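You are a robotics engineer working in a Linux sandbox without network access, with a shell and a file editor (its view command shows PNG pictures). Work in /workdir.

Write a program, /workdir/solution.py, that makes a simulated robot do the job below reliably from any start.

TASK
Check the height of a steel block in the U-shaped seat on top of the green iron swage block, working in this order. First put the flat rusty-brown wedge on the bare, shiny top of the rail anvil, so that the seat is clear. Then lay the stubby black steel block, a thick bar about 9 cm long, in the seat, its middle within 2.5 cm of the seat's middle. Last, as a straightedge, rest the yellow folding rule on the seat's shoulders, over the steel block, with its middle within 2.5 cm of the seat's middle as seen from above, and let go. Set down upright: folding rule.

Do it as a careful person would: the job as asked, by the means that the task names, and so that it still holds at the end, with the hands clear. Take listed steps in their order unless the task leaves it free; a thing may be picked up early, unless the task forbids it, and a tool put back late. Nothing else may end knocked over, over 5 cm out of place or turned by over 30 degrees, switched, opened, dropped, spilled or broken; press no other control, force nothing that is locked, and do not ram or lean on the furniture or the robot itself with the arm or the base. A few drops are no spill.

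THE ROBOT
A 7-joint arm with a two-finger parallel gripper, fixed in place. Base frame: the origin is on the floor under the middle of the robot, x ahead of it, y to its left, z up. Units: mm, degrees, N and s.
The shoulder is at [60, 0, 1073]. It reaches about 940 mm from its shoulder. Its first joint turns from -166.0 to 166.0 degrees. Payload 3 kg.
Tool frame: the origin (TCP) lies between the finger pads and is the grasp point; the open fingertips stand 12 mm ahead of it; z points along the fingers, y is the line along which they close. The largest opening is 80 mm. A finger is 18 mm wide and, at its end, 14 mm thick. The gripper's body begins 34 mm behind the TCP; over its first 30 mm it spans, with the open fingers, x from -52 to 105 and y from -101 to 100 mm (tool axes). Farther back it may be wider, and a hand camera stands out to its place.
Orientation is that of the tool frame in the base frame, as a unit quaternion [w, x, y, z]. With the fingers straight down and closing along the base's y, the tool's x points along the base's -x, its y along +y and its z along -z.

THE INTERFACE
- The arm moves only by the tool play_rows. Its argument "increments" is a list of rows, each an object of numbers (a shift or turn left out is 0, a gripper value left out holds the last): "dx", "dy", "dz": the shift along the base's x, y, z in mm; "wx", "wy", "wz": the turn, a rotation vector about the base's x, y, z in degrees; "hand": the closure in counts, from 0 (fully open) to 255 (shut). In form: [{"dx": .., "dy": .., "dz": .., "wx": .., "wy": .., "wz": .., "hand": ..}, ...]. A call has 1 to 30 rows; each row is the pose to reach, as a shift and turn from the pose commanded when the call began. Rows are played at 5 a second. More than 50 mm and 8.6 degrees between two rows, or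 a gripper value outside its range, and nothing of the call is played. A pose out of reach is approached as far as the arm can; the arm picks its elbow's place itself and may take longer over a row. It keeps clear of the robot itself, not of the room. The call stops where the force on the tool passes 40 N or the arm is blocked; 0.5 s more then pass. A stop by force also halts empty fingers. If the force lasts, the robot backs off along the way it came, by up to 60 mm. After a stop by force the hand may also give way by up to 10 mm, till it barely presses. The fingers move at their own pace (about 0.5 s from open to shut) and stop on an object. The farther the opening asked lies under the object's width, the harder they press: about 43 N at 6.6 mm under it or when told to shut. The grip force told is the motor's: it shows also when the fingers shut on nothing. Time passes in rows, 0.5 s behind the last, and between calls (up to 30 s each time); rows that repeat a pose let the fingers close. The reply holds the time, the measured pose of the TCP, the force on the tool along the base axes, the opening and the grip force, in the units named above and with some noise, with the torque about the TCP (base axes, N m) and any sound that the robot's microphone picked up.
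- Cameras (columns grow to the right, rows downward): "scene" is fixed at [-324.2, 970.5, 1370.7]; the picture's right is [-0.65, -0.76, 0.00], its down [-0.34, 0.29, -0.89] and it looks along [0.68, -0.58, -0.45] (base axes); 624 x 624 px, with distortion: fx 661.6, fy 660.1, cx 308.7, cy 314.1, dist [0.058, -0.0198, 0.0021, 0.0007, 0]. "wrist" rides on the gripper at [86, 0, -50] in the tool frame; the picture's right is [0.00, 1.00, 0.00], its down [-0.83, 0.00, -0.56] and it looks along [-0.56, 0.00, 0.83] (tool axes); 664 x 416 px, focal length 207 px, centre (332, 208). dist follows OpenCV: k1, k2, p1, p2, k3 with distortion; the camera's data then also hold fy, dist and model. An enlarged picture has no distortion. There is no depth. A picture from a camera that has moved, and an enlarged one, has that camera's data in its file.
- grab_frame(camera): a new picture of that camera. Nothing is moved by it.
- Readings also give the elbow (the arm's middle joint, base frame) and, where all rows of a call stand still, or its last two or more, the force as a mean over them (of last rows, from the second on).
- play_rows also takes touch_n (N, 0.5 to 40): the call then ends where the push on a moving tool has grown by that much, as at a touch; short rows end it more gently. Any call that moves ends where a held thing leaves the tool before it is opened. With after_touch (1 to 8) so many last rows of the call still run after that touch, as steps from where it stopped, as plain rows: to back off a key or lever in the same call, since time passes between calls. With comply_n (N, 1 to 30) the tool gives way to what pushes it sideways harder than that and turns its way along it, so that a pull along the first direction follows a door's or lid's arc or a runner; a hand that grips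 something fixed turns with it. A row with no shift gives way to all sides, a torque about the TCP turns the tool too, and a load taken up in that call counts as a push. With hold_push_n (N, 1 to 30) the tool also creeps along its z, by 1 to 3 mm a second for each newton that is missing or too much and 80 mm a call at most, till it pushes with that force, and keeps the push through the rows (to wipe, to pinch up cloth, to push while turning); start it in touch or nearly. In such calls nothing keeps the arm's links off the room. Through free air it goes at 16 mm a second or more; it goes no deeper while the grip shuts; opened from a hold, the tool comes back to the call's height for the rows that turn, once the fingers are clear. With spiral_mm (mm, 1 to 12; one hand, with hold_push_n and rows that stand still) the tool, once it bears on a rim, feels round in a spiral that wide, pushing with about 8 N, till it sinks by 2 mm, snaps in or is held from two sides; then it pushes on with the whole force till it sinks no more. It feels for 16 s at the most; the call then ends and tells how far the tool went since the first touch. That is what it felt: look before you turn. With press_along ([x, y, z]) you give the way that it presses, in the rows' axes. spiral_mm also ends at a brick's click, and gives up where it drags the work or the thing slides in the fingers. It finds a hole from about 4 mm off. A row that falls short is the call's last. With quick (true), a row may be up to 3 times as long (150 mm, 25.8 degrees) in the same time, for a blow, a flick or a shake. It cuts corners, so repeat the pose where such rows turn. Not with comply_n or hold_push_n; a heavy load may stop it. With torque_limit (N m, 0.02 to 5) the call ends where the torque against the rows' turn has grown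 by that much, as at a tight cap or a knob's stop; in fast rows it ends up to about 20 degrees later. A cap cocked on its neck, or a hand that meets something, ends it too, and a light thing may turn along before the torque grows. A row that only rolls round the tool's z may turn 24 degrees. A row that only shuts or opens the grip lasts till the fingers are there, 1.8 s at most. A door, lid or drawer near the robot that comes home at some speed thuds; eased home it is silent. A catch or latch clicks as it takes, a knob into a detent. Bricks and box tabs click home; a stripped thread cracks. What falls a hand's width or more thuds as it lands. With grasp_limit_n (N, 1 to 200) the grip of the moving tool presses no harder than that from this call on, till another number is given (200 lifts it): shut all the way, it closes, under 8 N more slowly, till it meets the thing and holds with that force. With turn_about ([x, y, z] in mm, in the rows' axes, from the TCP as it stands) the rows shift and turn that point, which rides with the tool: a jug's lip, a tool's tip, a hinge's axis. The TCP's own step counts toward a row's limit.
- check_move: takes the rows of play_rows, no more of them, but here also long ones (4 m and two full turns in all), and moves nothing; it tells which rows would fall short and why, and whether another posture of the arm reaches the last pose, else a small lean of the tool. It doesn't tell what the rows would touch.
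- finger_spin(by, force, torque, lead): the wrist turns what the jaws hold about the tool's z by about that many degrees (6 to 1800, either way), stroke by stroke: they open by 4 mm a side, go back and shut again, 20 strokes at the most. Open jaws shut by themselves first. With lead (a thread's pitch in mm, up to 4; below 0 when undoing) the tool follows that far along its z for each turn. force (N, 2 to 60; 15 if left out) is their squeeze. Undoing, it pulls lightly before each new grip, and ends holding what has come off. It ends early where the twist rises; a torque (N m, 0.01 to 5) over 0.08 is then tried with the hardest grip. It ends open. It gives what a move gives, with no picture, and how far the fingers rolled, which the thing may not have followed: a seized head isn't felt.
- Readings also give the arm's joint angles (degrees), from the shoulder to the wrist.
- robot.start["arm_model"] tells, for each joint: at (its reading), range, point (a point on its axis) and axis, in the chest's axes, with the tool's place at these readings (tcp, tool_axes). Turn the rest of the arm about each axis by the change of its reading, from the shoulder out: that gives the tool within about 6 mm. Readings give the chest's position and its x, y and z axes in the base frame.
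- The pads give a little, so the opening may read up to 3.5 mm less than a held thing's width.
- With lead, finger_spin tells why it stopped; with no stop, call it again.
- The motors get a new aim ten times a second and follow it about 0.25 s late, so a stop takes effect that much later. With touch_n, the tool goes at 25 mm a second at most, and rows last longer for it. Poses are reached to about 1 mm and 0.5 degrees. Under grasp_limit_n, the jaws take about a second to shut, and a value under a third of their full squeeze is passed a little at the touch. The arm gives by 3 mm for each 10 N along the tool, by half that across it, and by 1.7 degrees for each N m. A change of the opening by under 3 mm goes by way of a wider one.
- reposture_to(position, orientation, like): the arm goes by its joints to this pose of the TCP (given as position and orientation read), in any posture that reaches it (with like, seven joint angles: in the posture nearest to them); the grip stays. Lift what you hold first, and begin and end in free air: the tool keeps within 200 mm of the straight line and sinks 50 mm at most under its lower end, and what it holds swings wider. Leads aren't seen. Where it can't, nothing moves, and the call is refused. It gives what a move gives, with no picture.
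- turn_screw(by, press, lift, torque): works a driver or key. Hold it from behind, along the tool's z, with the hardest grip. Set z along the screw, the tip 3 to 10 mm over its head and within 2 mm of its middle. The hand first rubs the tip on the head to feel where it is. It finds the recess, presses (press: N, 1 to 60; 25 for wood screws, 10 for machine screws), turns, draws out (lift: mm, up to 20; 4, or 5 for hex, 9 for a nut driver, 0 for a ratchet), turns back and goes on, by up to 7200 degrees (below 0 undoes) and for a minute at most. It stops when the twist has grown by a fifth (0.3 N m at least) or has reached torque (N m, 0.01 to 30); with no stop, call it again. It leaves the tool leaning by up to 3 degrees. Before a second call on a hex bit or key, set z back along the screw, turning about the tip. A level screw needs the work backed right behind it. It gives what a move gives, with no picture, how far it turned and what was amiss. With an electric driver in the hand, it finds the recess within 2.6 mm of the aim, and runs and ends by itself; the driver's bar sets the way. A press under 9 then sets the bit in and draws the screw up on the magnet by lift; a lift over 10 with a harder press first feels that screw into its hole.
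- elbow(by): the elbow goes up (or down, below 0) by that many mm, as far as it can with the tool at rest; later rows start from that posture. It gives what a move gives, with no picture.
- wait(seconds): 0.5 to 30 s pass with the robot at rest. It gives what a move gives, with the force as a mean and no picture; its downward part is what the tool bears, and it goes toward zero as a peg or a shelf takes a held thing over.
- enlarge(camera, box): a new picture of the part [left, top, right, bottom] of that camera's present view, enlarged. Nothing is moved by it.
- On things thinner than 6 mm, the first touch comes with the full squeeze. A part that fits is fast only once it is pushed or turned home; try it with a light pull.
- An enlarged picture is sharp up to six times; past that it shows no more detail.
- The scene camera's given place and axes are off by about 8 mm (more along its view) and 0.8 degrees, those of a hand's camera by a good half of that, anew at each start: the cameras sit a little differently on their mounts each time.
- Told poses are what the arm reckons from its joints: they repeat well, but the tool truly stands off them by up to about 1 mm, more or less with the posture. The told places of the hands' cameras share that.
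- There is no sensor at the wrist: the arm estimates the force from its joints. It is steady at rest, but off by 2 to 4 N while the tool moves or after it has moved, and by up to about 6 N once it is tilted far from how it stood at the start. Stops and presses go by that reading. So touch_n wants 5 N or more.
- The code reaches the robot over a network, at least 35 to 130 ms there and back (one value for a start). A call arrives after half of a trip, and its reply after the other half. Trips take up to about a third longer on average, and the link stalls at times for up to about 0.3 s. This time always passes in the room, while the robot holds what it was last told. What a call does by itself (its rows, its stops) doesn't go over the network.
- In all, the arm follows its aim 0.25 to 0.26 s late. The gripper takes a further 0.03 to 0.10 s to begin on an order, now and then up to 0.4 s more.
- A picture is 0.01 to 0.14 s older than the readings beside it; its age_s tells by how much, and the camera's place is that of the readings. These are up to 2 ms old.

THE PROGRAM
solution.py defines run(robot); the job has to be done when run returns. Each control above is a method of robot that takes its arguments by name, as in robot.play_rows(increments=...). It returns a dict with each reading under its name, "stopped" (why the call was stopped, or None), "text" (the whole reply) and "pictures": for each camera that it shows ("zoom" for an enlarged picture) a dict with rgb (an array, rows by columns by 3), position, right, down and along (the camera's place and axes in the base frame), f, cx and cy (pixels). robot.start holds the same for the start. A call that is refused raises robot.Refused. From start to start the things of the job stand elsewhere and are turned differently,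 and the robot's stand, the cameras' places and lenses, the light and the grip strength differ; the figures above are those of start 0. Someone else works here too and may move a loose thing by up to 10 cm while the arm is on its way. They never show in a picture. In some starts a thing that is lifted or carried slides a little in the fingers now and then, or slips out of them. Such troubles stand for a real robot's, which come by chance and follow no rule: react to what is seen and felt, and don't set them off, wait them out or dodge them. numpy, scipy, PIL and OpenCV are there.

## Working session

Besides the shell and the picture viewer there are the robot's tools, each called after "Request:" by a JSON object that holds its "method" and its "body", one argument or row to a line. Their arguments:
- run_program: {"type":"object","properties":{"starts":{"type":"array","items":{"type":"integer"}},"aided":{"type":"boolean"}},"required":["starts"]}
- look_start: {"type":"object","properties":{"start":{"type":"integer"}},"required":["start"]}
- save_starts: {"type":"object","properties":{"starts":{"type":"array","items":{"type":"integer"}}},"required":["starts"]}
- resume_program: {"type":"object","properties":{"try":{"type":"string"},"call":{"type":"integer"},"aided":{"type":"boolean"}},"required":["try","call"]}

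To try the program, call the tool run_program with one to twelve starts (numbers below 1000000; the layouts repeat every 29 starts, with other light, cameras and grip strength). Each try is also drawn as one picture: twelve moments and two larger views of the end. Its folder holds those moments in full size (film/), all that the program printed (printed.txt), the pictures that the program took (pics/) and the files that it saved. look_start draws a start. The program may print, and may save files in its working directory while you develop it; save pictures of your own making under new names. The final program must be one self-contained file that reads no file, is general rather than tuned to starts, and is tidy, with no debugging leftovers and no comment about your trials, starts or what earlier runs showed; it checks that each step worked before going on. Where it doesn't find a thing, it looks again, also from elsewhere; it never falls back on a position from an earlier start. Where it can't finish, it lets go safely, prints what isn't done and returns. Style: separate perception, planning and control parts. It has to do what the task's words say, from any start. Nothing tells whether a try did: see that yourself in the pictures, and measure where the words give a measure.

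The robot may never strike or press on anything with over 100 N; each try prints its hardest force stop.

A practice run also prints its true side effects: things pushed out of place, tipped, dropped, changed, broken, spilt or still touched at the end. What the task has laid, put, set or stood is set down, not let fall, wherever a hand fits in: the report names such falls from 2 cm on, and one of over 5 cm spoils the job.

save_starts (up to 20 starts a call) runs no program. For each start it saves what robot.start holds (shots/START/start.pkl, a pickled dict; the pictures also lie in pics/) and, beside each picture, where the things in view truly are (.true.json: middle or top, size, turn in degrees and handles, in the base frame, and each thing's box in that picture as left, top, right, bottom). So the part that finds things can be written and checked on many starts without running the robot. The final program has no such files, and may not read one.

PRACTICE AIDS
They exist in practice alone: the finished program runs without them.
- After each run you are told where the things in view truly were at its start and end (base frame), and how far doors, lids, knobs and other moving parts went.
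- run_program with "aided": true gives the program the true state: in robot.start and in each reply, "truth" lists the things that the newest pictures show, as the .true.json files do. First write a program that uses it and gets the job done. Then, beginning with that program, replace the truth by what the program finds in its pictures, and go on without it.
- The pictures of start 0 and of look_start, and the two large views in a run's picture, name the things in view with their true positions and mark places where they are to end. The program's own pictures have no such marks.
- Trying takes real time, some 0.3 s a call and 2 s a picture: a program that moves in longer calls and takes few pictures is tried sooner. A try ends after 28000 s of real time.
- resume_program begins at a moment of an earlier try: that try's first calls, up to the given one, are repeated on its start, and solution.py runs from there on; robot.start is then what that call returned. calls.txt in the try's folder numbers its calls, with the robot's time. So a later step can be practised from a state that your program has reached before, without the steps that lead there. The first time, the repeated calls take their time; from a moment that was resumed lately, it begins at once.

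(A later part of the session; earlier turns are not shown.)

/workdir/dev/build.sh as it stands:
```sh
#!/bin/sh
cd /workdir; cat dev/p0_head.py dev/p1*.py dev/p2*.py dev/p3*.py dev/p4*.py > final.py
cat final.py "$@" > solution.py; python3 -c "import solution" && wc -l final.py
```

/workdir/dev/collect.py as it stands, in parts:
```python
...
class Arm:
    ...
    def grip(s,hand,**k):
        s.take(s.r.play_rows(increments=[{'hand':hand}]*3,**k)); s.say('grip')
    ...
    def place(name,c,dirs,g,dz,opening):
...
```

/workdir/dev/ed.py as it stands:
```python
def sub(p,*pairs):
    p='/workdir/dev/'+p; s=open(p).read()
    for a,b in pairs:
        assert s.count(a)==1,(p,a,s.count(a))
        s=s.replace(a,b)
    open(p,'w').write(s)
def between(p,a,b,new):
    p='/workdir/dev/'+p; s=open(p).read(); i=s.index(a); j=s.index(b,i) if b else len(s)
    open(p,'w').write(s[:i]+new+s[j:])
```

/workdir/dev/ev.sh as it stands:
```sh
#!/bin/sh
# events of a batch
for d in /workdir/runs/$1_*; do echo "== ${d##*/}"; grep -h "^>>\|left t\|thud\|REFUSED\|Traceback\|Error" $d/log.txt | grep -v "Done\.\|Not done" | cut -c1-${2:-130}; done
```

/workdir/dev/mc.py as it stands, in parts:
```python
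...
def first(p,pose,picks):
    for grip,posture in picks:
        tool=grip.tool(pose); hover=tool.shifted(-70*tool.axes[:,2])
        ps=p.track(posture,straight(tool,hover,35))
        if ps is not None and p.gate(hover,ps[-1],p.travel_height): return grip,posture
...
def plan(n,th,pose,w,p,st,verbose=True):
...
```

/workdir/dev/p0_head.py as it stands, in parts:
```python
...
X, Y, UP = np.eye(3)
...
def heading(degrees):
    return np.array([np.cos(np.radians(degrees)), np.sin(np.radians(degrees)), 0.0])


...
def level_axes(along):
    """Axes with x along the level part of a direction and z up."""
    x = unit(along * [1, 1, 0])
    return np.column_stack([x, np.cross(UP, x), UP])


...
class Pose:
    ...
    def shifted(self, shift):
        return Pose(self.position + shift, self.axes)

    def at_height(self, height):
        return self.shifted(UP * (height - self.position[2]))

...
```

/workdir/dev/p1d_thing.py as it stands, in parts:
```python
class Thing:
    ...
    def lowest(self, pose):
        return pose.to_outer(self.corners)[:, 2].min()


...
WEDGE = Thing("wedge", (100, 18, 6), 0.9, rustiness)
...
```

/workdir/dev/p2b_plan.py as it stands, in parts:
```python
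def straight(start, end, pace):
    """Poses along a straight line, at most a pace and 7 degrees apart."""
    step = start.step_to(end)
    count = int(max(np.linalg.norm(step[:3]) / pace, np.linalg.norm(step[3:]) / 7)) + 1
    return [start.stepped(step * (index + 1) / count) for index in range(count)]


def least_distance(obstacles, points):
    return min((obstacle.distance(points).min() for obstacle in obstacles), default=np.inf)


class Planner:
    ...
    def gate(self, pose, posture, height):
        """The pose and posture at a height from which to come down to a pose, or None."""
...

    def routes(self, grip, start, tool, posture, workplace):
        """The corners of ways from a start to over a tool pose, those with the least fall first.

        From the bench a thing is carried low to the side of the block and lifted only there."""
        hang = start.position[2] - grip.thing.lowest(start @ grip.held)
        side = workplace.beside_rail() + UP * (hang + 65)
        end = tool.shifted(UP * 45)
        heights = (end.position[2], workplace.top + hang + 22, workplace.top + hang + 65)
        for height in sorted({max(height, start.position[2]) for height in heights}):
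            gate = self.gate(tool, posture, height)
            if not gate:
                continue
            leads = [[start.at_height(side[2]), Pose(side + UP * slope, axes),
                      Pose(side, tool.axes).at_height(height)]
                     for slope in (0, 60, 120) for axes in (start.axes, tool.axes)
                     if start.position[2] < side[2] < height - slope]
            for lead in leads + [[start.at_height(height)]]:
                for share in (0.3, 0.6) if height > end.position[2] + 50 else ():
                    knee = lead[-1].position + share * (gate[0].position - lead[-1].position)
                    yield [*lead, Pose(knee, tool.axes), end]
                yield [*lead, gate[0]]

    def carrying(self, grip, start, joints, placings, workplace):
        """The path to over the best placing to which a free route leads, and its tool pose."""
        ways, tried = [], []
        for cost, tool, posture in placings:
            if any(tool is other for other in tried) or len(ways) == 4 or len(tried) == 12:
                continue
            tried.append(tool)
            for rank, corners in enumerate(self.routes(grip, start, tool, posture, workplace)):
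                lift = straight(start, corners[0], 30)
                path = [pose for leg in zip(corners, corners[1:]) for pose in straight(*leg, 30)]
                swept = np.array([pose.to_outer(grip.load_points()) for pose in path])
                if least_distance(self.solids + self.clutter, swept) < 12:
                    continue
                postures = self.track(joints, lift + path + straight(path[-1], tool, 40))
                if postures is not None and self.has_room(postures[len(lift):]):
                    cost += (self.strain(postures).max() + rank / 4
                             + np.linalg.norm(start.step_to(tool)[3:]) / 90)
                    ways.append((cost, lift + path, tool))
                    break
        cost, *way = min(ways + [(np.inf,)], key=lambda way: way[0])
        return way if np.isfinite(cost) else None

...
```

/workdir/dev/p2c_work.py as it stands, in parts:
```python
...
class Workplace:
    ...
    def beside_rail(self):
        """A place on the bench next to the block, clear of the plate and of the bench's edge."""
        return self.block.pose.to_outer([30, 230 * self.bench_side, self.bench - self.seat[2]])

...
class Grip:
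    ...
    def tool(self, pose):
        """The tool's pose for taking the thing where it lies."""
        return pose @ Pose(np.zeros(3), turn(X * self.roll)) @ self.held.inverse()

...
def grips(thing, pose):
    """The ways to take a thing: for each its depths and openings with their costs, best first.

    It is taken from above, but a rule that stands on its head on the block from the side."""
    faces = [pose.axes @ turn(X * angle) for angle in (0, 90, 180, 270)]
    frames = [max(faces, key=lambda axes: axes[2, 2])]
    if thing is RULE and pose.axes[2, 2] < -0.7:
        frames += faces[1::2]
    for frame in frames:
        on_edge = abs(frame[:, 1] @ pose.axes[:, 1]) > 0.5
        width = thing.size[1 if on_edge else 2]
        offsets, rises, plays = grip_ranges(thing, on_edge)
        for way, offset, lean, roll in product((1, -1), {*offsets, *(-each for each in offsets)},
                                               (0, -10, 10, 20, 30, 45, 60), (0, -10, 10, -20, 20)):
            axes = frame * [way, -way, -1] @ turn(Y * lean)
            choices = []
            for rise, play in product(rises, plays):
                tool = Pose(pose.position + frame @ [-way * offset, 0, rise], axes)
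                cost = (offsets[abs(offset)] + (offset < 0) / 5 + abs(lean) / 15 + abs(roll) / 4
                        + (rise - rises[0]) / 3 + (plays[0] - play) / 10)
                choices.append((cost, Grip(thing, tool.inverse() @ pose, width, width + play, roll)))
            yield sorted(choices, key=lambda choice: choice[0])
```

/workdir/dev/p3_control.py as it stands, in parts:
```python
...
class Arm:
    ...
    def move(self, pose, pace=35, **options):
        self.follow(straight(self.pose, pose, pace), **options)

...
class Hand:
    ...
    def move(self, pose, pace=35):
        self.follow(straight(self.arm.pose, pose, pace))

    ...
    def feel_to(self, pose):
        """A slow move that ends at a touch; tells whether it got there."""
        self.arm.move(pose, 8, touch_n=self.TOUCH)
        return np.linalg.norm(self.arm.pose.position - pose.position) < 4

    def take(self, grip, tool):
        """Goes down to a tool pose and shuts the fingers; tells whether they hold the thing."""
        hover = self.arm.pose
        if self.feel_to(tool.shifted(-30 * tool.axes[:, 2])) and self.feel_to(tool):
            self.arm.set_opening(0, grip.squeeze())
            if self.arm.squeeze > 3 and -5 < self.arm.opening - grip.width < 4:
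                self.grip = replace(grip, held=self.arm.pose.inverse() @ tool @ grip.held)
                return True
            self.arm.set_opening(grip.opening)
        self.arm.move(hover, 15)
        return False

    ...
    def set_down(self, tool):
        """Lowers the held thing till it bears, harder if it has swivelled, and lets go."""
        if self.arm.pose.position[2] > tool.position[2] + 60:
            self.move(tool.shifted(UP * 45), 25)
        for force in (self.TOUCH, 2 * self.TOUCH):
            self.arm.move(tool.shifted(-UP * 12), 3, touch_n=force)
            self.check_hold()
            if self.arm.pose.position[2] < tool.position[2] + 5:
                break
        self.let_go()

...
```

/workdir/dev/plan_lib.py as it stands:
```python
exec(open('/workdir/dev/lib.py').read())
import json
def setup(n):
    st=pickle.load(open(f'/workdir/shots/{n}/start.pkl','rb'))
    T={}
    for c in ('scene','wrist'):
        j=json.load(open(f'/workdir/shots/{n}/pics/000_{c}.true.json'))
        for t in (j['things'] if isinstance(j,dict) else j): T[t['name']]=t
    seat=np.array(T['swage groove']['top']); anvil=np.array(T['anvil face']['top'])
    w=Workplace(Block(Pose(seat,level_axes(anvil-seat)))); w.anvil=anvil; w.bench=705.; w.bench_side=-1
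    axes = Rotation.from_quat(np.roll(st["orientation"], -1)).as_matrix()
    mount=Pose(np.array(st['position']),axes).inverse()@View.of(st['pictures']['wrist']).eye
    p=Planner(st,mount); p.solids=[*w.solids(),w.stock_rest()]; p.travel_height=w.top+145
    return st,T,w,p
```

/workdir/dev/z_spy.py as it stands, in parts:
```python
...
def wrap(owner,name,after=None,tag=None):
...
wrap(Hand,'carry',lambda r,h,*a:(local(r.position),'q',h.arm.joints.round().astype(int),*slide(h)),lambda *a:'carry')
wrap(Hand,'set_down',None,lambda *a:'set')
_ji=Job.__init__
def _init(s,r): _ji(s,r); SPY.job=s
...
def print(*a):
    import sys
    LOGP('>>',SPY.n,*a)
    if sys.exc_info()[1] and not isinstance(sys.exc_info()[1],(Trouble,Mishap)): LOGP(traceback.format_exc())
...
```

```bash
cd /workdir && cat > dev/e.py <<'EOF'
exec(open('/workdir/dev/ed.py').read())
between('p2b_plan.py','            leads = [[start','    def carrying(','''            leads = [[start.at_height(side[2]), Pose(side + UP * slope, axes),
                      partway(side, gate[0], share)]
                     for slope, axes, share in product((0, 60, 120), (start.axes, tool.axes), (0, 0.25))
                     if start.position[2] < side[2] < height - slope]
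            for lead in leads + [[start.at_height(height)]]:
                for share in (0.3, 0.6) if height > end.position[2] + 50 else ():
                    yield [*lead, partway(lead[-1].position, gate[0], share), end]
                yield [*lead, gate[0]]

''')
sub('p2b_plan.py',('rank / 4','rank / 8'),('''def least_distance(''','''def partway(place, pose, share):
    """A pose level with another and turned alike, a share of the way to it from over a place."""
    return pose.shifted((1 - share) * (place - pose.position) * [1, 1, 0])


def least_distance('''))
sub('p3_control.py',('''        hover = self.arm.pose
        if self.feel_to(tool.shifted(-30 * tool.axes[:, 2])) and self.feel_to(tool):
''','''        hover, ahead = self.arm.pose, tool.axes[:, 2]
        if self.feel_to(tool.shifted(-30 * ahead)) and self.feel_to(tool):
            if grip.thing is WEDGE:
                self.feel_to(tool.shifted(3 * ahead))
                self.arm.move(self.arm.pose.shifted(-ahead))
'''),('''"""Goes down to a tool pose and shuts the fingers; tells whether they hold the thing."""''',
'''"""Goes down to a tool pose and shuts the fingers; tells whether they hold the thing.

        For the thin wedge they feel their way a little deeper, down to what it lies on."""'''))
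sub('z_spy.py',("wrap(Hand,'set_down',None,lambda *a:'set')","wrap(Hand,'set_down',None,lambda *a:'set')\nwrap(Planner,'carrying',lambda r,*a:(len(r[0]) if r else 'SWING',))"))
EOF
python3 dev/e.py;  python3 dev/mc.py 0 3 15 ; dev/build.sh dev/z_spy.py
```

```text
0 wedge [-6.  0.  6.] lean 0 roll 0 32 1.2+0.1s [-3 -3 60] [-3 -3 60] [134 -1 60] [226  0 -78] rows 28
0 steel [-28.   0.   1.] lean 0 roll 0 48 0.3+0.1s [  0 -256 -246] [  0 -256 -201] [ 30 -230 -201] [ 30 -230  59] [ 0 -40 59] rows 21
0 foldi [0. 0. 3.] lean 0 roll 0 42 0.8+0.2s [-231 -474 -240] [-231 -474 -195] [ 30 -230 -195] [ 30 -230  72] [-3 0 72] rows 43
3 wedge [-6.  0.  6.] lean 0 roll 0 32 1.2+0.2s [-3 -3 60] [-3 -3 60] [127 -1 60] [214  0 -78] rows 15
3 steel [-28.   0.   1.] lean 0 roll 0 48 0.3+0.1s [  0 -256 -246] [  0 -256 -201] [ 30 -230 -201] [ 30 -230  59] [ 0 -40 59] rows 21
3 foldi [46.   0.  19.9] lean 20 roll 0 42 1.0+1.7s [-195 -440 -240] [-195 -440 -195] [ 30 -230 -135] [ 30 -230  72] [47 0 72] rows 29
15 wedge [-6.  0.  6.] lean 0 roll 0 32 1.1+0.1s [-4 -4 60] [-4 -4 60] [226  0 60] rows 22
15 steel [-28.   0.   1.] lean 0 roll 0 48 0.3+0.1s [ -1 -256 -246] [ -1 -256 -201] [ 30 -230 -201] [ 30 -230  59] [ 0 -40 59] rows 21
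15 foldi [46.   0.  19.9] lean 20 roll 0 42 0.8+0.7s [-196 -440 -240] [-196 -440 -195] [ 30 -230 -135] [ 34 -173  72] [47 0 72] rows 28
1557 final.py
```

Request:
{"method": "run_program", "body": {
  "starts": [101,125,120,121,119,131,31,32,46,44],
  "aided": true
}}

```text
start 101: the program ran to its end; ended at 443 s after 310 calls; force stops 0; side effects: none; picture: runs/020_start101/film.png
truly, at the start (base frame, mm): rusty wedge middle [585.0, 195.0, 1019.0], turned 90.0 degrees; anvil face top [736.0, 354.0, 845.0], turned 47.0 degrees; stubby steel bar middle [770.0, 46.0, 718.0], turned 90.0 degrees; swage groove top [584.0, 195.0, 985.0], turned 47.0 degrees; folding rule middle [770.0, -300.0, 722.0], turned 90.0 degrees; swage block middle [570.0, 179.0, 931.0], turned 47.0 degrees
truly, at the end (base frame, mm): rusty wedge middle [733.0, 352.0, 849.0], turned -133.0 degrees; anvil face top [736.0, 354.0, 845.0], turned 47.0 degrees; stubby steel bar middle [594.0, 186.0, 997.0], turned 137.0 degrees; swage groove top [584.0, 195.0, 985.0], turned 47.0 degrees; folding rule middle [582.0, 201.0, 1032.0], turned 42.0 degrees; swage block middle [570.0, 179.0, 930.0], turned 47.0 degrees; chain link middle [710.0, 182.0, 724.0], turned to 0.0 degrees (shut 0.0, open 80.0); chain link middle [688.0, 163.0, 724.0], turned to -3.7 degrees (shut 0.0, open 80.0)
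truly, parts that move: chain link turns from 0 (shut) to 80 (open) degrees: 2 at the start, 2 to 2 on the way, 2 at the end; chain link turns from 0 (shut) to 80 (open) degrees: -6.9 at the start, -6.9 to -6.9 on the way, -6.9 at the end; chain link turns from 0 (shut) to 80 (open) degrees: 5.3 at the start, 5.3 to 5.3 on the way, 5.3 at the end; chain link turns from 0 (shut) to 80 (open) degrees: -1 at the start, -1 to -1 on the way, -1 at the end; chain link turns from 0 (shut) to 80 (open) degrees: 1.7 at the start, 1.7 to 1.7 on the way, 1.7 at the end; chain link turns from 0 (shut) to 80 (open) degrees: 0 at the start, 0 to 0 on the way, 0 at the end; chain link turns from 0 (shut) to 80 (open) degrees: -3.7 at the start, -3.7 to -3.7 on the way, -3.7 at the end; chain link turns from 0 (shut) to 80 (open) degrees: 2.5 at the start, 2.5 to 2.5 on the way, 2.5 at the end

start 125: the program ran to its end; ended at 471 s after 336 calls; force stops 0; side effects: none; picture: runs/020_start125/film.png
truly, at the start (base frame, mm): rusty wedge middle [480.0, -205.0, 1019.0], turned 45.0 degrees; anvil face top [700.0, -200.0, 845.0], turned 2.0 degrees; stubby steel bar middle [506.0, -441.0, 718.0], turned 45.0 degrees; swage groove top [480.0, -205.0, 985.0], turned 2.0 degrees; folding rule middle [261.0, -686.0, 722.0], turned 45.0 degrees; swage block middle [459.0, -206.0, 931.0], turned 2.0 degrees
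truly, at the end (base frame, mm): rusty wedge middle [696.0, -198.0, 849.0], turned -178.0 degrees; anvil face top [700.0, -200.0, 845.0], turned 2.0 degrees; stubby steel bar middle [480.0, -192.0, 997.0], turned -88.0 degrees; swage groove top [480.0, -205.0, 985.0], turned 2.0 degrees; folding rule middle [476.0, -205.0, 1032.0], turned -178.0 degrees; swage block middle [459.0, -206.0, 930.0], turned 2.0 degrees
truly, parts that move: chain link turns from 0 (shut) to 80 (open) degrees: 0 at the start, 0 to 0 on the way, 0 at the end; chain link turns from 0 (shut) to 80 (open) degrees: -3.7 at the start, -3.7 to -3.7 on the way, -3.7 at the end; chain link turns from 0 (shut) to 80 (open) degrees: 2 at the start, 2 to 2 on the way, 2 at the end; chain link turns from 0 (shut) to 80 (open) degrees: -6.9 at the start, -6.9 to -6.9 on the way, -6.9 at the end; chain link turns from 0 (shut) to 80 (open) degrees: 2.5 at the start, 2.5 to 2.5 on the way, 2.5 at the end; chain link turns from 0 (shut) to 80 (open) degrees: -5 at the start, -5 to -5 on the way, -5 at the end; chain link turns from 0 (shut) to 80 (open) degrees: 1.7 at the start, 1.7 to 1.7 on the way, 1.7 at the end; chain link turns from 0 (shut) to 80 (open) degrees: 2 at the start, 2 to 2 on the way, 2 at the end

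start 120: the program ran to its end; ended at 504 s after 335 calls; force stops 0; side effects: none; picture: runs/020_start120/film.png
truly, at the start (base frame, mm): rusty wedge middle [311.0, 445.0, 1019.0], turned 135.0 degrees; anvil face top [306.0, 665.0, 845.0], turned 92.0 degrees; stubby steel bar middle [547.0, 471.0, 718.0], turned 135.0 degrees; swage groove top [311.0, 445.0, 985.0], turned 92.0 degrees; folding rule middle [792.0, 226.0, 722.0], turned 135.0 degrees; swage block middle [312.0, 424.0, 931.0], turned 92.0 degrees
truly, at the end (base frame, mm): rusty wedge middle [304.0, 661.0, 849.0], turned -88.0 degrees; anvil face top [306.0, 665.0, 845.0], turned 92.0 degrees; stubby steel bar middle [324.0, 445.0, 997.0], turned -178.0 degrees; swage groove top [311.0, 445.0, 985.0], turned 92.0 degrees; folding rule middle [311.0, 442.0, 1032.0], turned -88.0 degrees; swage block middle [312.0, 424.0, 930.0], turned 92.0 degrees
truly, parts that move: chain link turns from 0 (shut) to 80 (open) degrees: 2 at the start, 2 to 2 on the way, 2 at the end; chain link turns from 0 (shut) to 80 (open) degrees: -6.9 at the start, -6.9 to -6.9 on the way, -6.9 at the end; chain link turns from 0 (shut) to 80 (open) degrees: 5.3 at the start, 5.3 to 5.3 on the way, 5.3 at the end; chain link turns from 0 (shut) to 80 (open) degrees: -1 at the start, -1 to -1 on the way, -1 at the end; chain link turns from 0 (shut) to 80 (open) degrees: 2 at the start, 0 to 2 on the way, 0 at the end; chain link turns from 0 (shut) to 80 (open) degrees: 0 at the start, 0 to 0 on the way, 0 at the end; chain link turns from 0 (shut) to 80 (open) degrees: -3.7 at the start, -3.7 to -3.7 on the way, -3.7 at the end; chain link turns from 0 (shut) to 80 (open) degrees: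 2.5 at the start, 2.5 to 2.5 on the way, 2.5 at the end

start 121: the program ran to its end; ended at 320 s after 223 calls; force stops 0; side effects: none; picture: runs/020_start121/film.png
truly, at the start (base frame, mm): rusty wedge middle [346.0, 480.0, 1019.0], turned 135.0 degrees; anvil face top [341.0, 700.0, 845.0], turned 92.0 degrees; stubby steel bar middle [583.0, 506.0, 718.0], turned 135.0 degrees; swage groove top [347.0, 480.0, 985.0], turned 92.0 degrees; folding rule middle [827.0, 262.0, 722.0], turned 135.0 degrees; swage block middle [347.0, 459.0, 931.0], turned 92.0 degrees
truly, at the end (base frame, mm): rusty wedge middle [340.0, 693.0, 849.0], turned -86.0 degrees; anvil face top [341.0, 700.0, 845.0], turned 92.0 degrees; stubby steel bar middle [359.0, 481.0, 997.0], turned -178.0 degrees; swage groove top [347.0, 480.0, 985.0], turned 92.0 degrees; folding rule middle [347.0, 476.0, 1032.0], turned 92.0 degrees; swage block middle [347.0, 459.0, 930.0], turned 92.0 degrees
truly, parts that move: chain link turns from 0 (shut) to 80 (open) degrees: 2 at the start, 2 to 2 on the way, 2 at the end; chain link turns from 0 (shut) to 80 (open) degrees: -6.9 at the start, -6.9 to -6.9 on the way, -6.9 at the end; chain link turns from 0 (shut) to 80 (open) degrees: 5.3 at the start, 5.3 to 5.3 on the way, 5.3 at the end; chain link turns from 0 (shut) to 80 (open) degrees: -1 at the start, -1 to -1 on the way, -1 at the end; chain link turns from 0 (shut) to 80 (open) degrees: 2 at the start, 2 to 2 on the way, 2 at the end; chain link turns from 0 (shut) to 80 (open) degrees: 0 at the start, 0 to 0 on the way, 0 at the end; chain link turns from 0 (shut) to 80 (open) degrees: -3.7 at the start, -3.7 to -3.7 on the way, -3.7 at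 the end; chain link turns from 0 (shut) to 80 (open) degrees: 2.5 at the start, 2.5 to 2.5 on the way, 2.5 at the end

start 119: the program ran to its end; ended at 280 s after 232 calls; force stops 0; side effects: rusty wedge on the floor; rusty wedge was dropped, not set down; picture: runs/020_start119/film.png
truly, at the start (base frame, mm): rusty wedge middle [410.0, -346.0, 1019.0], turned 45.0 degrees; anvil face top [629.0, -341.0, 845.0], turned 2.0 degrees; stubby steel bar middle [436.0, -583.0, 718.0], turned 45.0 degrees; swage groove top [409.0, -347.0, 985.0], turned 2.0 degrees; folding rule middle [191.0, -827.0, 722.0], turned 45.0 degrees; swage block middle [388.0, -347.0, 931.0], turned 2.0 degrees
truly, at the end (base frame, mm): rusty wedge middle [782.0, 285.0, 2.0], turned 123.0 degrees; anvil face top [629.0, -341.0, 845.0], turned 2.0 degrees; stubby steel bar middle [436.0, -583.0, 718.0], turned 45.0 degrees; swage groove top [409.0, -347.0, 985.0], turned 2.0 degrees; folding rule middle [191.0, -827.0, 722.0], turned 45.0 degrees; swage block middle [388.0, -347.0, 931.0], turned 2.0 degrees; chain link middle [232.0, -384.0, 752.0], turned to 2.0 degrees (shut 0.0, open 80.0); chain link middle [222.0, -393.0, 746.0], turned to -6.9 degrees (shut 0.0, open 80.0)
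truly, parts that move: chain link turns from 0 (shut) to 80 (open) degrees: 2 at the start, 0 to 2 on the way, 0 at the end; chain link turns from 0 (shut) to 80 (open) degrees: 2.5 at the start, 2.5 to 2.5 on the way, 2.5 at the end; chain link turns from 0 (shut) to 80 (open) degrees: -5 at the start, -5 to -5 on the way, -5 at the end; chain link turns from 0 (shut) to 80 (open) degrees: 2 at the start, 2 to 2 on the way, 2 at the end; chain link turns from 0 (shut) to 80 (open) degrees: 1.7 at the start, 1.7 to 1.7 on the way, 1.7 at the end; chain link turns from 0 (shut) to 80 (open) degrees: 2 at the start, 2 to 2 on the way, 2 at the end; chain link turns from 0 (shut) to 80 (open) degrees: -1 at the start, -1 to -1 on the way, -1 at the end; chain link turns from 0 (shut) to 80 (open) degrees: -0.8 at the start, -0.8 to -0.8 on the way, -0.8 at the end

start 131: the program ran to its end; ended at 201 s after 149 calls; force stops 0; side effects: rusty wedge was dropped, not set down; rusty wedge was let fall 39 cm into its place; picture: runs/020_start131/film.png
truly, at the start (base frame, mm): rusty wedge middle [382.0, 445.0, 1019.0], turned 135.0 degrees; anvil face top [376.0, 665.0, 845.0], turned 92.0 degrees; stubby steel bar middle [618.0, 471.0, 718.0], turned 135.0 degrees; swage groove top [382.0, 445.0, 985.0], turned 92.0 degrees; folding rule middle [863.0, 226.0, 722.0], turned 135.0 degrees; swage block middle [383.0, 424.0, 931.0], turned 92.0 degrees
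truly, at the end (base frame, mm): rusty wedge middle [172.0, 775.0, 709.0], turned 103.0 degrees; anvil face top [376.0, 665.0, 845.0], turned 92.0 degrees; stubby steel bar middle [618.0, 471.0, 718.0], turned 135.0 degrees; swage groove top [382.0, 445.0, 985.0], turned 92.0 degrees; folding rule middle [863.0, 226.0, 722.0], turned 135.0 degrees; swage block middle [383.0, 424.0, 931.0], turned 92.0 degrees; forge door middle [94.0, 1025.0, 874.0], turned to -0.0 degrees (shut 0.0, open 185.0)
truly, parts that move: chain link turns from 0 (shut) to 80 (open) degrees: -1 at the start, -3.7 to 2 on the way, 0 at the end; chain link turns from 0 (shut) to 80 (open) degrees: -6.9 at the start, -6.9 to -6.9 on the way, -6.9 at the end; chain link turns from 0 (shut) to 80 (open) degrees: 5.3 at the start, 5.3 to 5.3 on the way, 5.3 at the end; chain link turns from 0 (shut) to 80 (open) degrees: -1 at the start, -1 to -1 on the way, -1 at the end; chain link turns from 0 (shut) to 80 (open) degrees: 2 at the start, 2 to 2 on the way, 2 at the end; chain link turns from 0 (shut) to 80 (open) degrees: 0 at the start, 0 to 0 on the way, 0 at the end; chain link turns from 0 (shut) to 80 (open) degrees: -3.7 at the start, -3.7 to -3.7 on the way, -3.7 at the end; chain link turns from 0 (shut) to 80 (open) degrees: 2.5 at the start, 2.5 to 2.5 on the way, 2.5 at the end

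start 31: the program ran to its end; ended at 277 s after 243 calls; force stops 0; side effects: rusty wedge was dropped, not set down; rusty wedge was let fall 8 cm into its place; picture: runs/020_start31/film.png
truly, at the start (base frame, mm): rusty wedge middle [382.0, 374.0, 1019.0], turned 135.0 degrees; anvil face top [376.0, 594.0, 845.0], turned 92.0 degrees; stubby steel bar middle [618.0, 400.0, 718.0], turned 135.0 degrees; swage groove top [382.0, 374.0, 985.0], turned 92.0 degrees; folding rule middle [863.0, 156.0, 722.0], turned 135.0 degrees; swage block middle [383.0, 353.0, 931.0], turned 92.0 degrees
truly, at the end (base frame, mm): rusty wedge middle [390.0, 437.0, 930.0], turned 92.0 degrees; anvil face top [376.0, 594.0, 845.0], turned 92.0 degrees; stubby steel bar middle [618.0, 400.0, 718.0], turned 135.0 degrees; swage groove top [382.0, 374.0, 985.0], turned 92.0 degrees; folding rule middle [863.0, 156.0, 722.0], turned 135.0 degrees; swage block middle [383.0, 353.0, 931.0], turned 92.0 degrees
truly, parts that move: chain link turns from 0 (shut) to 80 (open) degrees: 0 at the start, 0 to 0 on the way, 0 at the end; chain link turns from 0 (shut) to 80 (open) degrees: -3.7 at the start, -3.7 to -3.7 on the way, -3.7 at the end; chain link turns from 0 (shut) to 80 (open) degrees: 2 at the start, 2 to 2 on the way, 2 at the end; chain link turns from 0 (shut) to 80 (open) degrees: -6.9 at the start, -6.9 to -6.9 on the way, -6.9 at the end; chain link turns from 0 (shut) to 80 (open) degrees: 5.3 at the start, 5.3 to 5.3 on the way, 5.3 at the end; chain link turns from 0 (shut) to 80 (open) degrees: -1 at the start, -1 to -1 on the way, -1 at the end; chain link turns from 0 (shut) to 80 (open) degrees: 2.5 at the start, 2.5 to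 2.5 on the way, 2.5 at the end; chain link turns from 0 (shut) to 80 (open) degrees: -5 at the start, -5 to -5 on the way, -5 at the end

start 32: the program ran to its end; ended at 280 s after 185 calls; force stops 0; side effects: none; picture: runs/020_start32/film.png
truly, at the start (base frame, mm): rusty wedge middle [410.0, -346.0, 1019.0], turned 45.0 degrees; anvil face top [629.0, -341.0, 845.0], turned 2.0 degrees; stubby steel bar middle [436.0, -583.0, 718.0], turned 45.0 degrees; swage groove top [409.0, -347.0, 985.0], turned 2.0 degrees; folding rule middle [191.0, -827.0, 722.0], turned 45.0 degrees; swage block middle [388.0, -347.0, 931.0], turned 2.0 degrees
truly, at the end (base frame, mm): rusty wedge middle [627.0, -339.0, 849.0], turned 2.0 degrees; anvil face top [629.0, -341.0, 845.0], turned 2.0 degrees; stubby steel bar middle [410.0, -362.0, 997.0], turned 92.0 degrees; swage groove top [409.0, -347.0, 985.0], turned 2.0 degrees; folding rule middle [404.0, -346.0, 1032.0], turned 2.0 degrees; swage block middle [388.0, -347.0, 930.0], turned 2.0 degrees
truly, parts that move: chain link turns from 0 (shut) to 80 (open) degrees: 2.5 at the start, 2.5 to 2.5 on the way, 2.5 at the end; chain link turns from 0 (shut) to 80 (open) degrees: -5 at the start, -5 to -5 on the way, -5 at the end; chain link turns from 0 (shut) to 80 (open) degrees: 2 at the start, 2 to 2 on the way, 2 at the end; chain link turns from 0 (shut) to 80 (open) degrees: 1.7 at the start, 1.7 to 1.7 on the way, 1.7 at the end; chain link turns from 0 (shut) to 80 (open) degrees: 2 at the start, 2 to 2 on the way, 2 at the end; chain link turns from 0 (shut) to 80 (open) degrees: -1 at the start, -1 to -1 on the way, -1 at the end; chain link turns from 0 (shut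) to 80 (open) degrees: -0.8 at the start, -0.8 to -0.8 on the way, -0.8 at the end; chain link turns from 0 (shut) to 80 (open) degrees: -3.7 at the start, -3.7 to -3.7 on the way, -3.7 at the end

start 46: the program ran to its end; ended at 439 s after 293 calls; force stops 0; side effects: none; picture: runs/020_start46/film.png
truly, at the start (base frame, mm): rusty wedge middle [311.0, 445.0, 1019.0], turned 135.0 degrees; anvil face top [306.0, 665.0, 845.0], turned 92.0 degrees; stubby steel bar middle [547.0, 471.0, 718.0], turned 135.0 degrees; swage groove top [311.0, 445.0, 985.0], turned 92.0 degrees; folding rule middle [792.0, 226.0, 722.0], turned 135.0 degrees; swage block middle [312.0, 424.0, 931.0], turned 92.0 degrees
truly, at the end (base frame, mm): rusty wedge middle [304.0, 664.0, 849.0], turned 92.0 degrees; anvil face top [306.0, 665.0, 845.0], turned 92.0 degrees; stubby steel bar middle [299.0, 444.0, 997.0], turned 2.0 degrees; swage groove top [311.0, 445.0, 985.0], turned 92.0 degrees; folding rule middle [310.0, 442.0, 1032.0], turned -88.0 degrees; swage block middle [312.0, 424.0, 930.0], turned 92.0 degrees
truly, parts that move: chain link turns from 0 (shut) to 80 (open) degrees: 0 at the start, 0 to 0 on the way, 0 at the end; chain link turns from 0 (shut) to 80 (open) degrees: -3.7 at the start, -3.7 to -3.7 on the way, -3.7 at the end; chain link turns from 0 (shut) to 80 (open) degrees: 2 at the start, 2 to 2 on the way, 2 at the end; chain link turns from 0 (shut) to 80 (open) degrees: -6.9 at the start, -6.9 to -6.9 on the way, -6.9 at the end; chain link turns from 0 (shut) to 80 (open) degrees: 5.3 at the start, 5.3 to 5.3 on the way, 5.3 at the end; chain link turns from 0 (shut) to 80 (open) degrees: -1 at the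 start, -1 to -1 on the way, -1 at the end; chain link turns from 0 (shut) to 80 (open) degrees: 2.5 at the start, 2.5 to 2.5 on the way, 2.5 at the end; chain link turns from 0 (shut) to 80 (open) degrees: -5 at the start, -5 to -5 on the way, -5 at the end

start 44: the program ran to its end; ended at 325 s after 223 calls; force stops 0; side effects: none; picture: runs/020_start44/film.png
truly, at the start (base frame, mm): rusty wedge middle [382.0, 445.0, 1019.0], turned 135.0 degrees; anvil face top [376.0, 665.0, 845.0], turned 92.0 degrees; stubby steel bar middle [618.0, 471.0, 718.0], turned 135.0 degrees; swage groove top [382.0, 445.0, 985.0], turned 92.0 degrees; folding rule middle [863.0, 226.0, 722.0], turned 135.0 degrees; swage block middle [383.0, 424.0, 931.0], turned 92.0 degrees
truly, at the end (base frame, mm): rusty wedge middle [374.0, 663.0, 849.0], turned -87.0 degrees; anvil face top [376.0, 665.0, 845.0], turned 92.0 degrees; stubby steel bar middle [370.0, 444.0, 997.0], turned -178.0 degrees; swage groove top [382.0, 445.0, 985.0], turned 92.0 degrees; folding rule middle [383.0, 441.0, 1032.0], turned 92.0 degrees; swage block middle [383.0, 424.0, 930.0], turned 92.0 degrees
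truly, parts that move: chain link turns from 0 (shut) to 80 (open) degrees: 0 at the start, 0 to 0 on the way, 0 at the end; chain link turns from 0 (shut) to 80 (open) degrees: -3.7 at the start, -3.7 to -3.7 on the way, -3.7 at the end; chain link turns from 0 (shut) to 80 (open) degrees: -1 at the start, -1 to 0 on the way, 0 at the end; chain link turns from 0 (shut) to 80 (open) degrees: -6.9 at the start, -6.9 to -6.9 on the way, -6.9 at the end; chain link turns from 0 (shut) to 80 (open) degrees: 5.3 at the start, 5.3 to 5.3 on the way, 5.3 at the end; chain link turns from 0 (shut) to 80 (open) degrees: -1 at the start, -1 to -1 on the way, -1 at the end; chain link turns from 0 (shut) to 80 (open) degrees: 2.5 at the start, 2.5 to 2.5 on the way, 2.5 at the end; chain link turns from 0 (shut) to 80 (open) degrees: -5 at the start, -5 to -5 on the way, -5 at the end
```

```bash
cd /workdir && dev/ev.sh 020 110; for s in 119 131 31 101; do echo "-- $s"; sed -n 2,12p runs/020_start$s/log.txt | sed 's/  */ /g' | cut -c1-125; tail -1 runs/020_start$s/log.txt | cut -c1-50; done
```

```text
== 020_start101
  stop 69 carry row 5: the held thing left th [-3. -4. 62.]
>> 69 The wedge: it slipped out of the fingers.
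  stop 167 carry row 13: the held thing left t [  -8. -265. -193.]
>> 167 The folding rule: it slipped out of the fingers.
  stop 232 carry row 8: the held thing left th [ -82. -277.  -44.]
>> 232 The folding rule: it slipped out of the fingers.
  REFUSED reposture_to it found no way there; nothing moved [628.236995356037, 234.34121405422297, 1276.884698
== 020_start119
  stop 69 carry row 13: the held thing left t [175.   1. -18.] heard: thud, thud
>> 69 The wedge: it slipped out of the fingers.
>> 232 Stopped: the wedge wasn't found.
== 020_start120
>> 106 The steel block: the fingers didn't get hold of it.
>> 138 The steel block: it no longer lies where it was seen.
  stop 213 carry row 12: the held thing left t [-104. -355. -196.]
>> 213 The folding rule: it slipped out of the fingers.
  stop 269 carry row 12: the held thing left t [ -54. -308. -194.]
>> 269 The folding rule: it slipped out of the fingers.
== 020_start121
  stop 106 carry row 16: the held thing left t [  25. -186.   60.] heard: thud
>> 106 The steel block: it slipped out of the fingers.
== 020_start125
  stop 106 carry row 19: the held thing left t [  14. -119.   60.] heard: thud
>> 106 The steel block: it slipped out of the fingers.
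  stop 162 carry row 19: the held thing left t [  22. -171.   61.] heard: thud
>> 162 The steel block: it slipped out of the fingers.
  stop 257 carry row 10: the held thing left t [ -61. -315. -193.]
>> 257 The folding rule: it slipped out of the fingers.
== 020_start131
  stop 69 carry row 20: the held thing left t [113.  -2.  58.] heard: thud, thud, thud
>> 69 The wedge: it slipped out of the fingers.
  stop 116 set row 7: the held thing left th [191.  33. 113.] heard: thud
>> 116 The wedge: it slipped out of the fingers.
>> 149 Stopped: the hand can't get at it.
== 020_start31
  stop 69 carry row 10: the held thing left t [124.  -1.  61.]
>> 69 The wedge: it slipped out of the fingers.
  REFUSED reposture_to it found no way there; nothing moved [-239.41661013177122, 464.0379983588424, 1159.8646
  REFUSED reposture_to it found no way there; nothing moved [-239.41661013177122, 464.0379983588424, 1159.8646
  REFUSED reposture_to it found no way there; nothing moved [-253.37448722313624, 459.0050532937686, 1159.8646
  REFUSED reposture_to it found no way there; nothing moved [-253.37448722313624, 459.0050532937686, 1159.8646
  REFUSED reposture_to it found no way there; nothing moved [-268.21196992023545, 459.0495070786086, 1159.8646
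  REFUSED reposture_to it found no way there; nothing moved [-268.21196992023545, 459.0495070786086, 1159.8646
  REFUSED reposture_to it found no way there; nothing moved [-303.39000230090215, 501.2290526926645, 1159.8646
  REFUSED reposture_to it found no way there; nothing moved [-303.39000230090215, 501.2290526926645, 1159.8646
  REFUSED reposture_to it found no way there; nothing moved [-282.1394388318758, 464.1659979308428, 1159.86460
  REFUSED reposture_to it found no way there; nothing moved [-256.3285471255221, 505.2865287924633, 1164.09468
  REFUSED reposture_to it found no way there; nothing moved [-300.85727890134746, 486.60926537864884, 1159.864
  REFUSED reposture_to it found no way there; nothing moved [-263.2855016614831, 518.5833134578535, 1160.35200
>> 231 Stopped: the wedge wasn't found.
== 020_start32
>> 100 The steel block: it no longer lies where it was seen.
== 020_start44
  stop 106 carry row 18: the held thing left t [  16. -146.   60.] heard: thud
>> 106 The steel block: it slipped out of the fingers.
== 020_start46
  stop 69 carry row 23: the held thing left t [143.  -1.  45.] heard: thud
>> 69 The wedge: it slipped out of the fingers.
>> 132 The steel block: it no longer lies where it was seen.
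>> 164 The steel block: it no longer lies where it was seen.
  stop 227 carry row 25: the held thing left t [  30. -230.  -61.] heard: thud
>> 227 The folding rule: it slipped out of the fingers.
-- 119
57 57 62 locate wedge 0.66 [ 1. 0. 35.] err [-0.3 0.1 1.7 -0.2 -0. 0. ] tilt 2
62 62 73 confirm wedge 1 0.49 err [-0.3 -0.3 1.7 0.2 -0. 0. ] tilt 2
 stop 65 pick:wedge row 3: the force on the tool [-3. -4. 40.]
62 67 82 take True wedge held [-5.8 0.2 5.5] lean 0 open 32.0 w 16.7 10.3 q [-44 -6 -2 133 0 53 -91] room [46.]
67 67 82 carrying 14
 stop 69 carry row 13: the held thing left t [175. 1. -18.] heard: thud, thud
>> 69 The wedge: it slipped out of the fingers.
80 80 99 locate wedge 0.25 [ 158. -40. -141.] err [-441.8 541.7 842.5 54.6 0. 0. ] tilt 178
89 89 109 locate wedge 0.24 [ 276. -62. -270.] err [-521.3 451.8 712.9 74.1 0. 0. ] tilt 178
99 99 121 locate wedge 0.17 [-38. -4. 7.] err [-309.9 691.5 989.9 -34.7 0. -0. ] tilt 178
108 108 131 locate wedge 0.25 [ 164. -36. -119.] err [-441.5 535.3 864.7 58.6 0. 0. ] tilt 178
END rusty  [ 395.  618. -983.] 121 178 stubby [  1
-- 131
57 57 66 locate wedge 0.66 [ 1. -0. 35.] err [ 0.1 0.4 1.2 -0.5 -0. 0. ] tilt 2
62 62 79 confirm wedge 1 0.58 err [ 0.1 0.2 1.2 -0.6 -0. -0. ] tilt 2
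 stop 64 pick:wedge row 6: the force on the tool [-3. -4. 40.]
62 67 89 take True wedge held [-5.6 -0.2 2.3] lean 0 open 32.0 w 16.6 9.9 q [ 43 3 11 122 -1 55 -80] room [42.]
67 67 89 carrying 27
 stop 69 carry row 20: the held thing left t [113. -2. 58.] heard: thud, thud, thud
>> 69 The wedge: it slipped out of the fingers.
80 80 107 locate wedge 0.25 [ 225. -41. -150.] err [-60. 159.4 116.1 -6.6 -0. -0. ] tilt 0
89 89 117 locate wedge 0.50 [ 148. 112. -264.] err [ 0.5 -1.5 2.1 0.3 0. 0. ] tilt 0
102 102 128 locate wedge 0.62 [ 149. 112. -265.] err [ 0.1 -1.5 1. 0.3 0. 0. ] tilt 0
107 107 147 confirm wedge 1 0.60 err [ 0.1 -1.2 1. -1. 0. 0. ] tilt 0
END rusty  [ 338.  198. -276.] 11 0 stubby [  19. 
-- 31
57 57 66 locate wedge 0.65 [ 0. -1. 36.] err [-0.2 -0.9 2. -0.6 -0. 0. ] tilt 2
62 62 79 confirm wedge 1 0.63 err [-0.2 -0.9 2. -0.3 -0. 0. ] tilt 2
 stop 65 pick:wedge row 2: the force on the tool [-2. -3. 41.]
62 67 88 take True wedge held [-3. -0.2 6.2] lean 0 open 32.0 w 16.6 8.8 q [ 47 -6 2 133 0 53 -86] room [46.]
67 67 88 carrying 14
 stop 69 carry row 10: the held thing left t [124. -1. 61.]
>> 69 The wedge: it slipped out of the fingers.
80 80 104 locate wedge 0.22 [ 193. -41. -140.] err [130.9 -31.9 -85.5 -10. -0. 0. ] tilt 89
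89 89 114 locate wedge 0.26 [ 207. -65. -269.] err [ 144.7 -55.8 -214.5 -8.1 -0. -0. ] tilt 89
99 99 125 locate wedge 0.16 [-33. -7. 30.] err [-95.3 2.6 85.2 87.6 0. -0. ] tilt 89
108 108 135 locate wedge 0.18 [ 240. -41. -141.] err [177.8 -32.1 -86.3 -11.5 -0. 0. ] tilt 89
END rusty  [ 62. -10. -55.] 0 89 stubby [  18. -23
-- 101
58 58 62 locate wedge 0.55 [ 1. 0. 35.] err [-0.2 -0.6 -0. 0.6 -0. -0. ] tilt 2
63 63 74 confirm wedge 1 0.60 err [-0.2 -0.3 -0. 0.4 -0. -0. ] tilt 2
 stop 66 pick:wedge row 3: the force on the tool [-4. -4. 41.]
63 68 83 take True wedge held [-6.2 -0.3 7.2] lean 0 open 32.0 w 16.6 11.0 q [ 18 4 2 120 0 56 -70] room [46.]
68 68 83 carrying 27
 stop 69 carry row 5: the held thing left th [-3. -4. 62.]
>> 69 The wedge: it slipped out of the fingers.
80 80 97 locate wedge 0.52 [-1. 2. 36.] err [-0.5 0.1 1.1 -2. -0. 0. ] tilt 2
85 85 107 confirm wedge 1 0.53 err [-0.6 -0.8 1.1 -1.2 -0. 0. ] tilt 2
 stop 88 pick:wedge row 2: the force on the tool [-3. -1. 41.]
85 90 116 take True wedge held [-3.3 -0.4 5.8] lean 0 open 32.0 w 16.6 8.5 q [ 18 4 2 120 0 56 -71] room [45.]
END rusty  [ 217.   -1. -135.] 0 0 stubby [  1. -1
```

```bash
cd /workdir && cat > dev/e.py <<'EOF'
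exec(open('/workdir/dev/ed.py').read())
between('p2b_plan.py','    def routes(','    def carrying(','''    def routes(self, grip, start, tool, posture, workplace):
        """The corners of ways from a start to over a tool pose, those with the least fall first.

        From the bench a thing is carried low to the side of the block and lifted only there."""
        hang = start.position[2] - grip.thing.lowest(start @ grip.held)
        side = workplace.beside_rail() + UP * (hang + 65)
        end = tool.shifted(UP * 35)
        heights = (end.position[2], workplace.top + hang + 22, workplace.top + hang + 65)
        for height in sorted({max(height, start.position[2]) for height in heights}):
            gate = self.gate(tool, posture, height)
            if not gate:
                continue
            leads = [[start.at_height(side[2]), Pose(side + UP * slope, axes),
                      partway(side, gate[0], share)]
                     for slope in (0, 60, 120) if start.position[2] < side[2] < height - slope
                     for axes in (tool.axes, start.axes) for share in (0, 0.25)]
            top = start.at_height(height)
            for lead in [*leads, [top, Pose(top.position, tool.axes)], [top]]:
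                for share in (0.3, 0.45, 0.6, 0.75) if height > end.position[2] + 50 else ():
                    yield [*lead, partway(lead[-1].position, gate[0], share), end]
                yield [*lead, gate[0]]

''')
sub('p2b_plan.py',('lift = straight(start, corners[0], 30)','lift = straight(start, corners[0], 40)'),('straight(*leg, 30)','straight(*leg, 40)'))
sub('p2c_work.py',('(0, -10, 10, -20, 20)):','(0, -5, 5, -10, 10, -20, 20)):'),
('''            choices = []
''','''            corner = heading(abs(lean)) @ (12, 9, 0) - 12
            choices = []
'''),('[-way * offset, 0, rise]','[-way * offset, 0, rise + corner]'))
sub('p3_control.py',('tool.shifted(UP * 45), 25','tool.shifted(UP * 35), 25'))
EOF
python3 dev/e.py;  python3 dev/mc.py 0 3 15 12 | cut -c1-170; grep -A3 "^107 " runs/020_start131/log.txt | cut -c1-150;  cat > dev/t1.py <<'EOF'
import sys; sys.argv=sys.argv[:1]
exec(open('/workdir/dev/mc.py').read())
for n in (0,3,12,14,15):
    st,T,w,p=setup(n); B=w.block.pose
    for pos,yaw in (((148,112,-268),35),((338,198,-277),11),((105,0,-100),95),((90,0,-100),20),((200,-90,-268),50),((100,-100,-268),20)):
        print(pos,yaw,end=' ');plan(n,WEDGE,B@Pose(np.array(pos,float),level_axes(heading(yaw))),w,p,st)
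EOF
python3 dev/t1.py | cut -c1-150
```

```text
0 wedge [-6.  0.  6.] lean 0 roll 0 32 1.5+0.1s [-3 -3 60] [-3 -3 60] [100 -2 60] [226  0 -88] rows 30
0 steel [-28.   0.   1.] lean 0 roll 0 48 0.4+0.4s [  0 -256 -246] [  0 -256 -201] [ 30 -230 -201] [ 30 -230  66] [ 0 -40 66] rows 22
0 foldi [0. 0. 3.] lean 0 roll 0 42 1.0+0.1s [-231 -474 -240] [-231 -474 -195] [ 30 -230 -195] [ 30 -230  72] [-3 0 72] rows 36
3 wedge [-6.  0.  6.] lean 0 roll 0 32 1.6+0.6s [-3 -3 60] [-3 -3 60] [127 -1 60] [214  0 -88] rows 18
3 steel [27.2  0.   7.2] lean 10 roll 0 48 0.4+2.0s [  0 -256 -245] [  0 -256 -200] [ 30 -230 -200] [ 30 -230  67] [ 0 -43 67] rows 22
3 foldi [45.2  0.  22.1] lean 20 roll 0 42 1.3+1.4s [-195 -440 -238] [-195 -440 -193] [ 30 -230 -133] [ 30 -230  74] [47 0 74] rows 23
15 wedge [-6.  0.  6.] lean 0 roll 0 32 1.5+0.2s [-4 -4 60] [-4 -4 60] [127 -2 60] [214  0 -88] rows 18
15 steel [-28.   0.   1.] lean 0 roll 0 48 0.4+0.4s [ -1 -256 -246] [ -1 -256 -201] [ 30 -230 -201] [ 30 -230  66] [ 0 -40 66] rows 22
15 foldi [45.2  0.  22.1] lean 20 roll -5 42 1.0+0.4s [-196 -440 -238] [-196 -440 -192] [ 30 -230 -132] [ 34 -173  75] [47 0 75] rows 22
12 wedge [-6.  0.  6.] lean 0 roll 0 32 1.4+0.5s [-4 -3 60] [-4 -3 60] [127 -1 60] [214  0 -88] rows 18
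12 steel [28.  0.  1.] lean 0 roll 0 48 0.4+1.8s [ -1 -255 -246] [ -1 -255 -201] [ 30 -230 -201] [ 30 -230  66] [ 0 -40 66] rows 22
12 foldi [0. 0. 3.] lean 0 roll 0 42 0.9+0.1s [-232 -474 -240] [-232 -474 -195] [ 30 -230 -195] [ 30 -230  72] [-3 0 72] rows 36
107 107 147 confirm wedge 1 0.60 err [ 0.1 -1.2  1.  -1.   0.   0. ] tilt 0
107 112 156 take True wedge held [25.3 -6.  14. ] lean 22 open 32.0 w 16.3 16.3 q [126  76 -56  95  50  48 -39] room [7.]
112 112 156 carrying SWING
112 115 165 carry [ 247.    6. -119.] q [ 67  30   1  54  -5 105 -25] slide [0.4 5.7 0.8] tilt 19
  stop 116 set row 7: the held thing left th [191.  33. 113.] heard: thud
(148, 112, -268) 35 0 wedge NONE
(338, 198, -277) 11 0 wedge NONE
(105, 0, -100) 95 0 wedge [19.1  0.  23. ] lean 30 roll 0 32 3.7+0.1s SWING
(90, 0, -100) 20 0 wedge [ 2.1  0.  11.7] lean 10 roll 0 32 2.2+0.4s [ 90  0 -68] [ 90  0 -68] [220  0 -68] rows 6
(200, -90, -268) 50 0 wedge [-28.    0.   10.5] lean 0 roll 0 32 2.5+8.6s SWING
(100, -100, -268) 20 0 wedge [26.2  0.  30.6] lean 30 roll 20 26 1.7+0.2s SWING
(148, 112, -268) 35 3 wedge [-1.6  0.  13.1] lean 20 roll 0 32 2.0+1.3s [ 150 114 -235] [150 114 -81] [150 114 -81] [223  0 -81] rows 15
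(338, 198, -277) 11 3 wedge [ 3.8  0.  12.7] lean 10 roll 0 32 1.9+1.6s [ 344 199 -245] [344 199 -82] [344 199 -82] [226  0 -82] rows 14
(105, 0, -100) 95 3 wedge [33.4 -0.  19.4] lean 20 roll 0 32 3.1+0.1s [108 -38 -73] [108 -38 -73] [258  0 -73] rows 15
(90, 0, -100) 20 3 wedge [-38.   0.   9.] lean 0 roll 0 32 2.1+0.4s [126 13 -71] [126 13 64] [126 13 64] [143  9 64] [182  0 -85] rows 33
(200, -90, -268) 50 3 wedge [-1.5 -0.  14.6] lean 30 roll 0 32 2.2+0.6s [ 196 -95 -235] [ 196 -95 -199] [ 30 -230 -199] [ 79 -172 -81] [226  0 -81] ro
(100, -100, -268) 20 3 wedge [31.8  0.  23.7] lean 20 roll 10 32 1.9+0.1s [ 65 -115 -237] [ 65 -115 -199] [ 30 -230 -199] [ 30 -230 -83] [258  0 -83] 
(148, 112, -268) 35 12 wedge [ 1.2 -0.  14.1] lean 20 roll 0 32 1.9+3.4s [ 153 115 -235] [153 115 -81] [153 115 -81] [226  0 -81] rows 15
(338, 198, -277) 11 12 wedge [ 3.8  0.  12.7] lean 10 roll 0 32 1.9+0.2s [ 344 199 -245] [344 199 -82] [344 199 -82] [226  0 -82] rows 14
(105, 0, -100) 95 12 wedge [33.4 -0.  19.4] lean 20 roll 0 32 2.7+0.4s [108 -38 -73] [108 -38 -73] [258  0 -73] rows 15
(90, 0, -100) 20 12 wedge [-5.2 -0.  13.7] lean 45 roll 0 32 1.8+0.0s [ 96  2 -67] [ 96  2 -67] [226  0 -67] rows 6
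(200, -90, -268) 50 12 wedge [-1.5 -0.  14.6] lean 30 roll 0 32 2.0+0.3s [ 196 -95 -235] [ 196 -95 -199] [ 30 -230 -199] [ 30 -230 -81] [214  0 -81] r
(100, -100, -268) 20 12 wedge [31.8  0.  23.7] lean 20 roll 10 32 1.7+3.9s SWING
(148, 112, -268) 35 14 wedge [17.6 -0.  25.6] lean 30 roll -20 26 1.8+0.4s SWING
(338, 198, -277) 11 14 wedge NONE
(105, 0, -100) 95 14 wedge [19.8  0.  21.7] lean 30 roll 0 32 4.2+0.2s SWING
(90, 0, -100) 20 14 wedge [ 2.1  0.  11.7] lean 10 roll 0 32 2.5+0.5s [ 90  0 -68] [ 90  0 -68] [196  8 -68] rows 5
(200, -90, -268) 50 14 wedge [26.2  0.  30.6] lean 30 roll 0 32 2.4+0.1s SWING
(100, -100, -268) 20 14 wedge [26.2  0.  30.6] lean 30 roll 20 26 1.9+0.2s SWING
(148, 112, -268) 35 15 wedge [-7.2  0.  11.1] lean 20 roll 0 32 2.0+3.8s SWING
(338, 198, -277) 11 15 wedge [-25.5  -0.   16.6] lean 10 roll 0 32 2.3+4.1s [ 311 193 -245] [311 193 -82] [311 193 -82] [192  0 -82] rows 14
(105, 0, -100) 95 15 wedge [33.4  0.  19.4] lean 20 roll 0 32 3.7+0.4s SWING
(90, 0, -100) 20 15 wedge [-38.   0.   9.] lean 0 roll 0 32 2.5+0.4s [126 13 -71] [126 13 64] [126 13 64] [143  9 64] [182  0 -85] rows 33
(200, -90, -268) 50 15 wedge [-28.    0.   10.5] lean 0 roll 0 32 2.0+0.6s [ 182 -111 -238] [ 182 -111 -202] [ 30 -230 -202] [ 30 -230 -84] [192  0 -8
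(100, -100, -268) 20 15 wedge [26.2  0.  30.6] lean 30 roll 20 26 2.2+0.2s SWING
```

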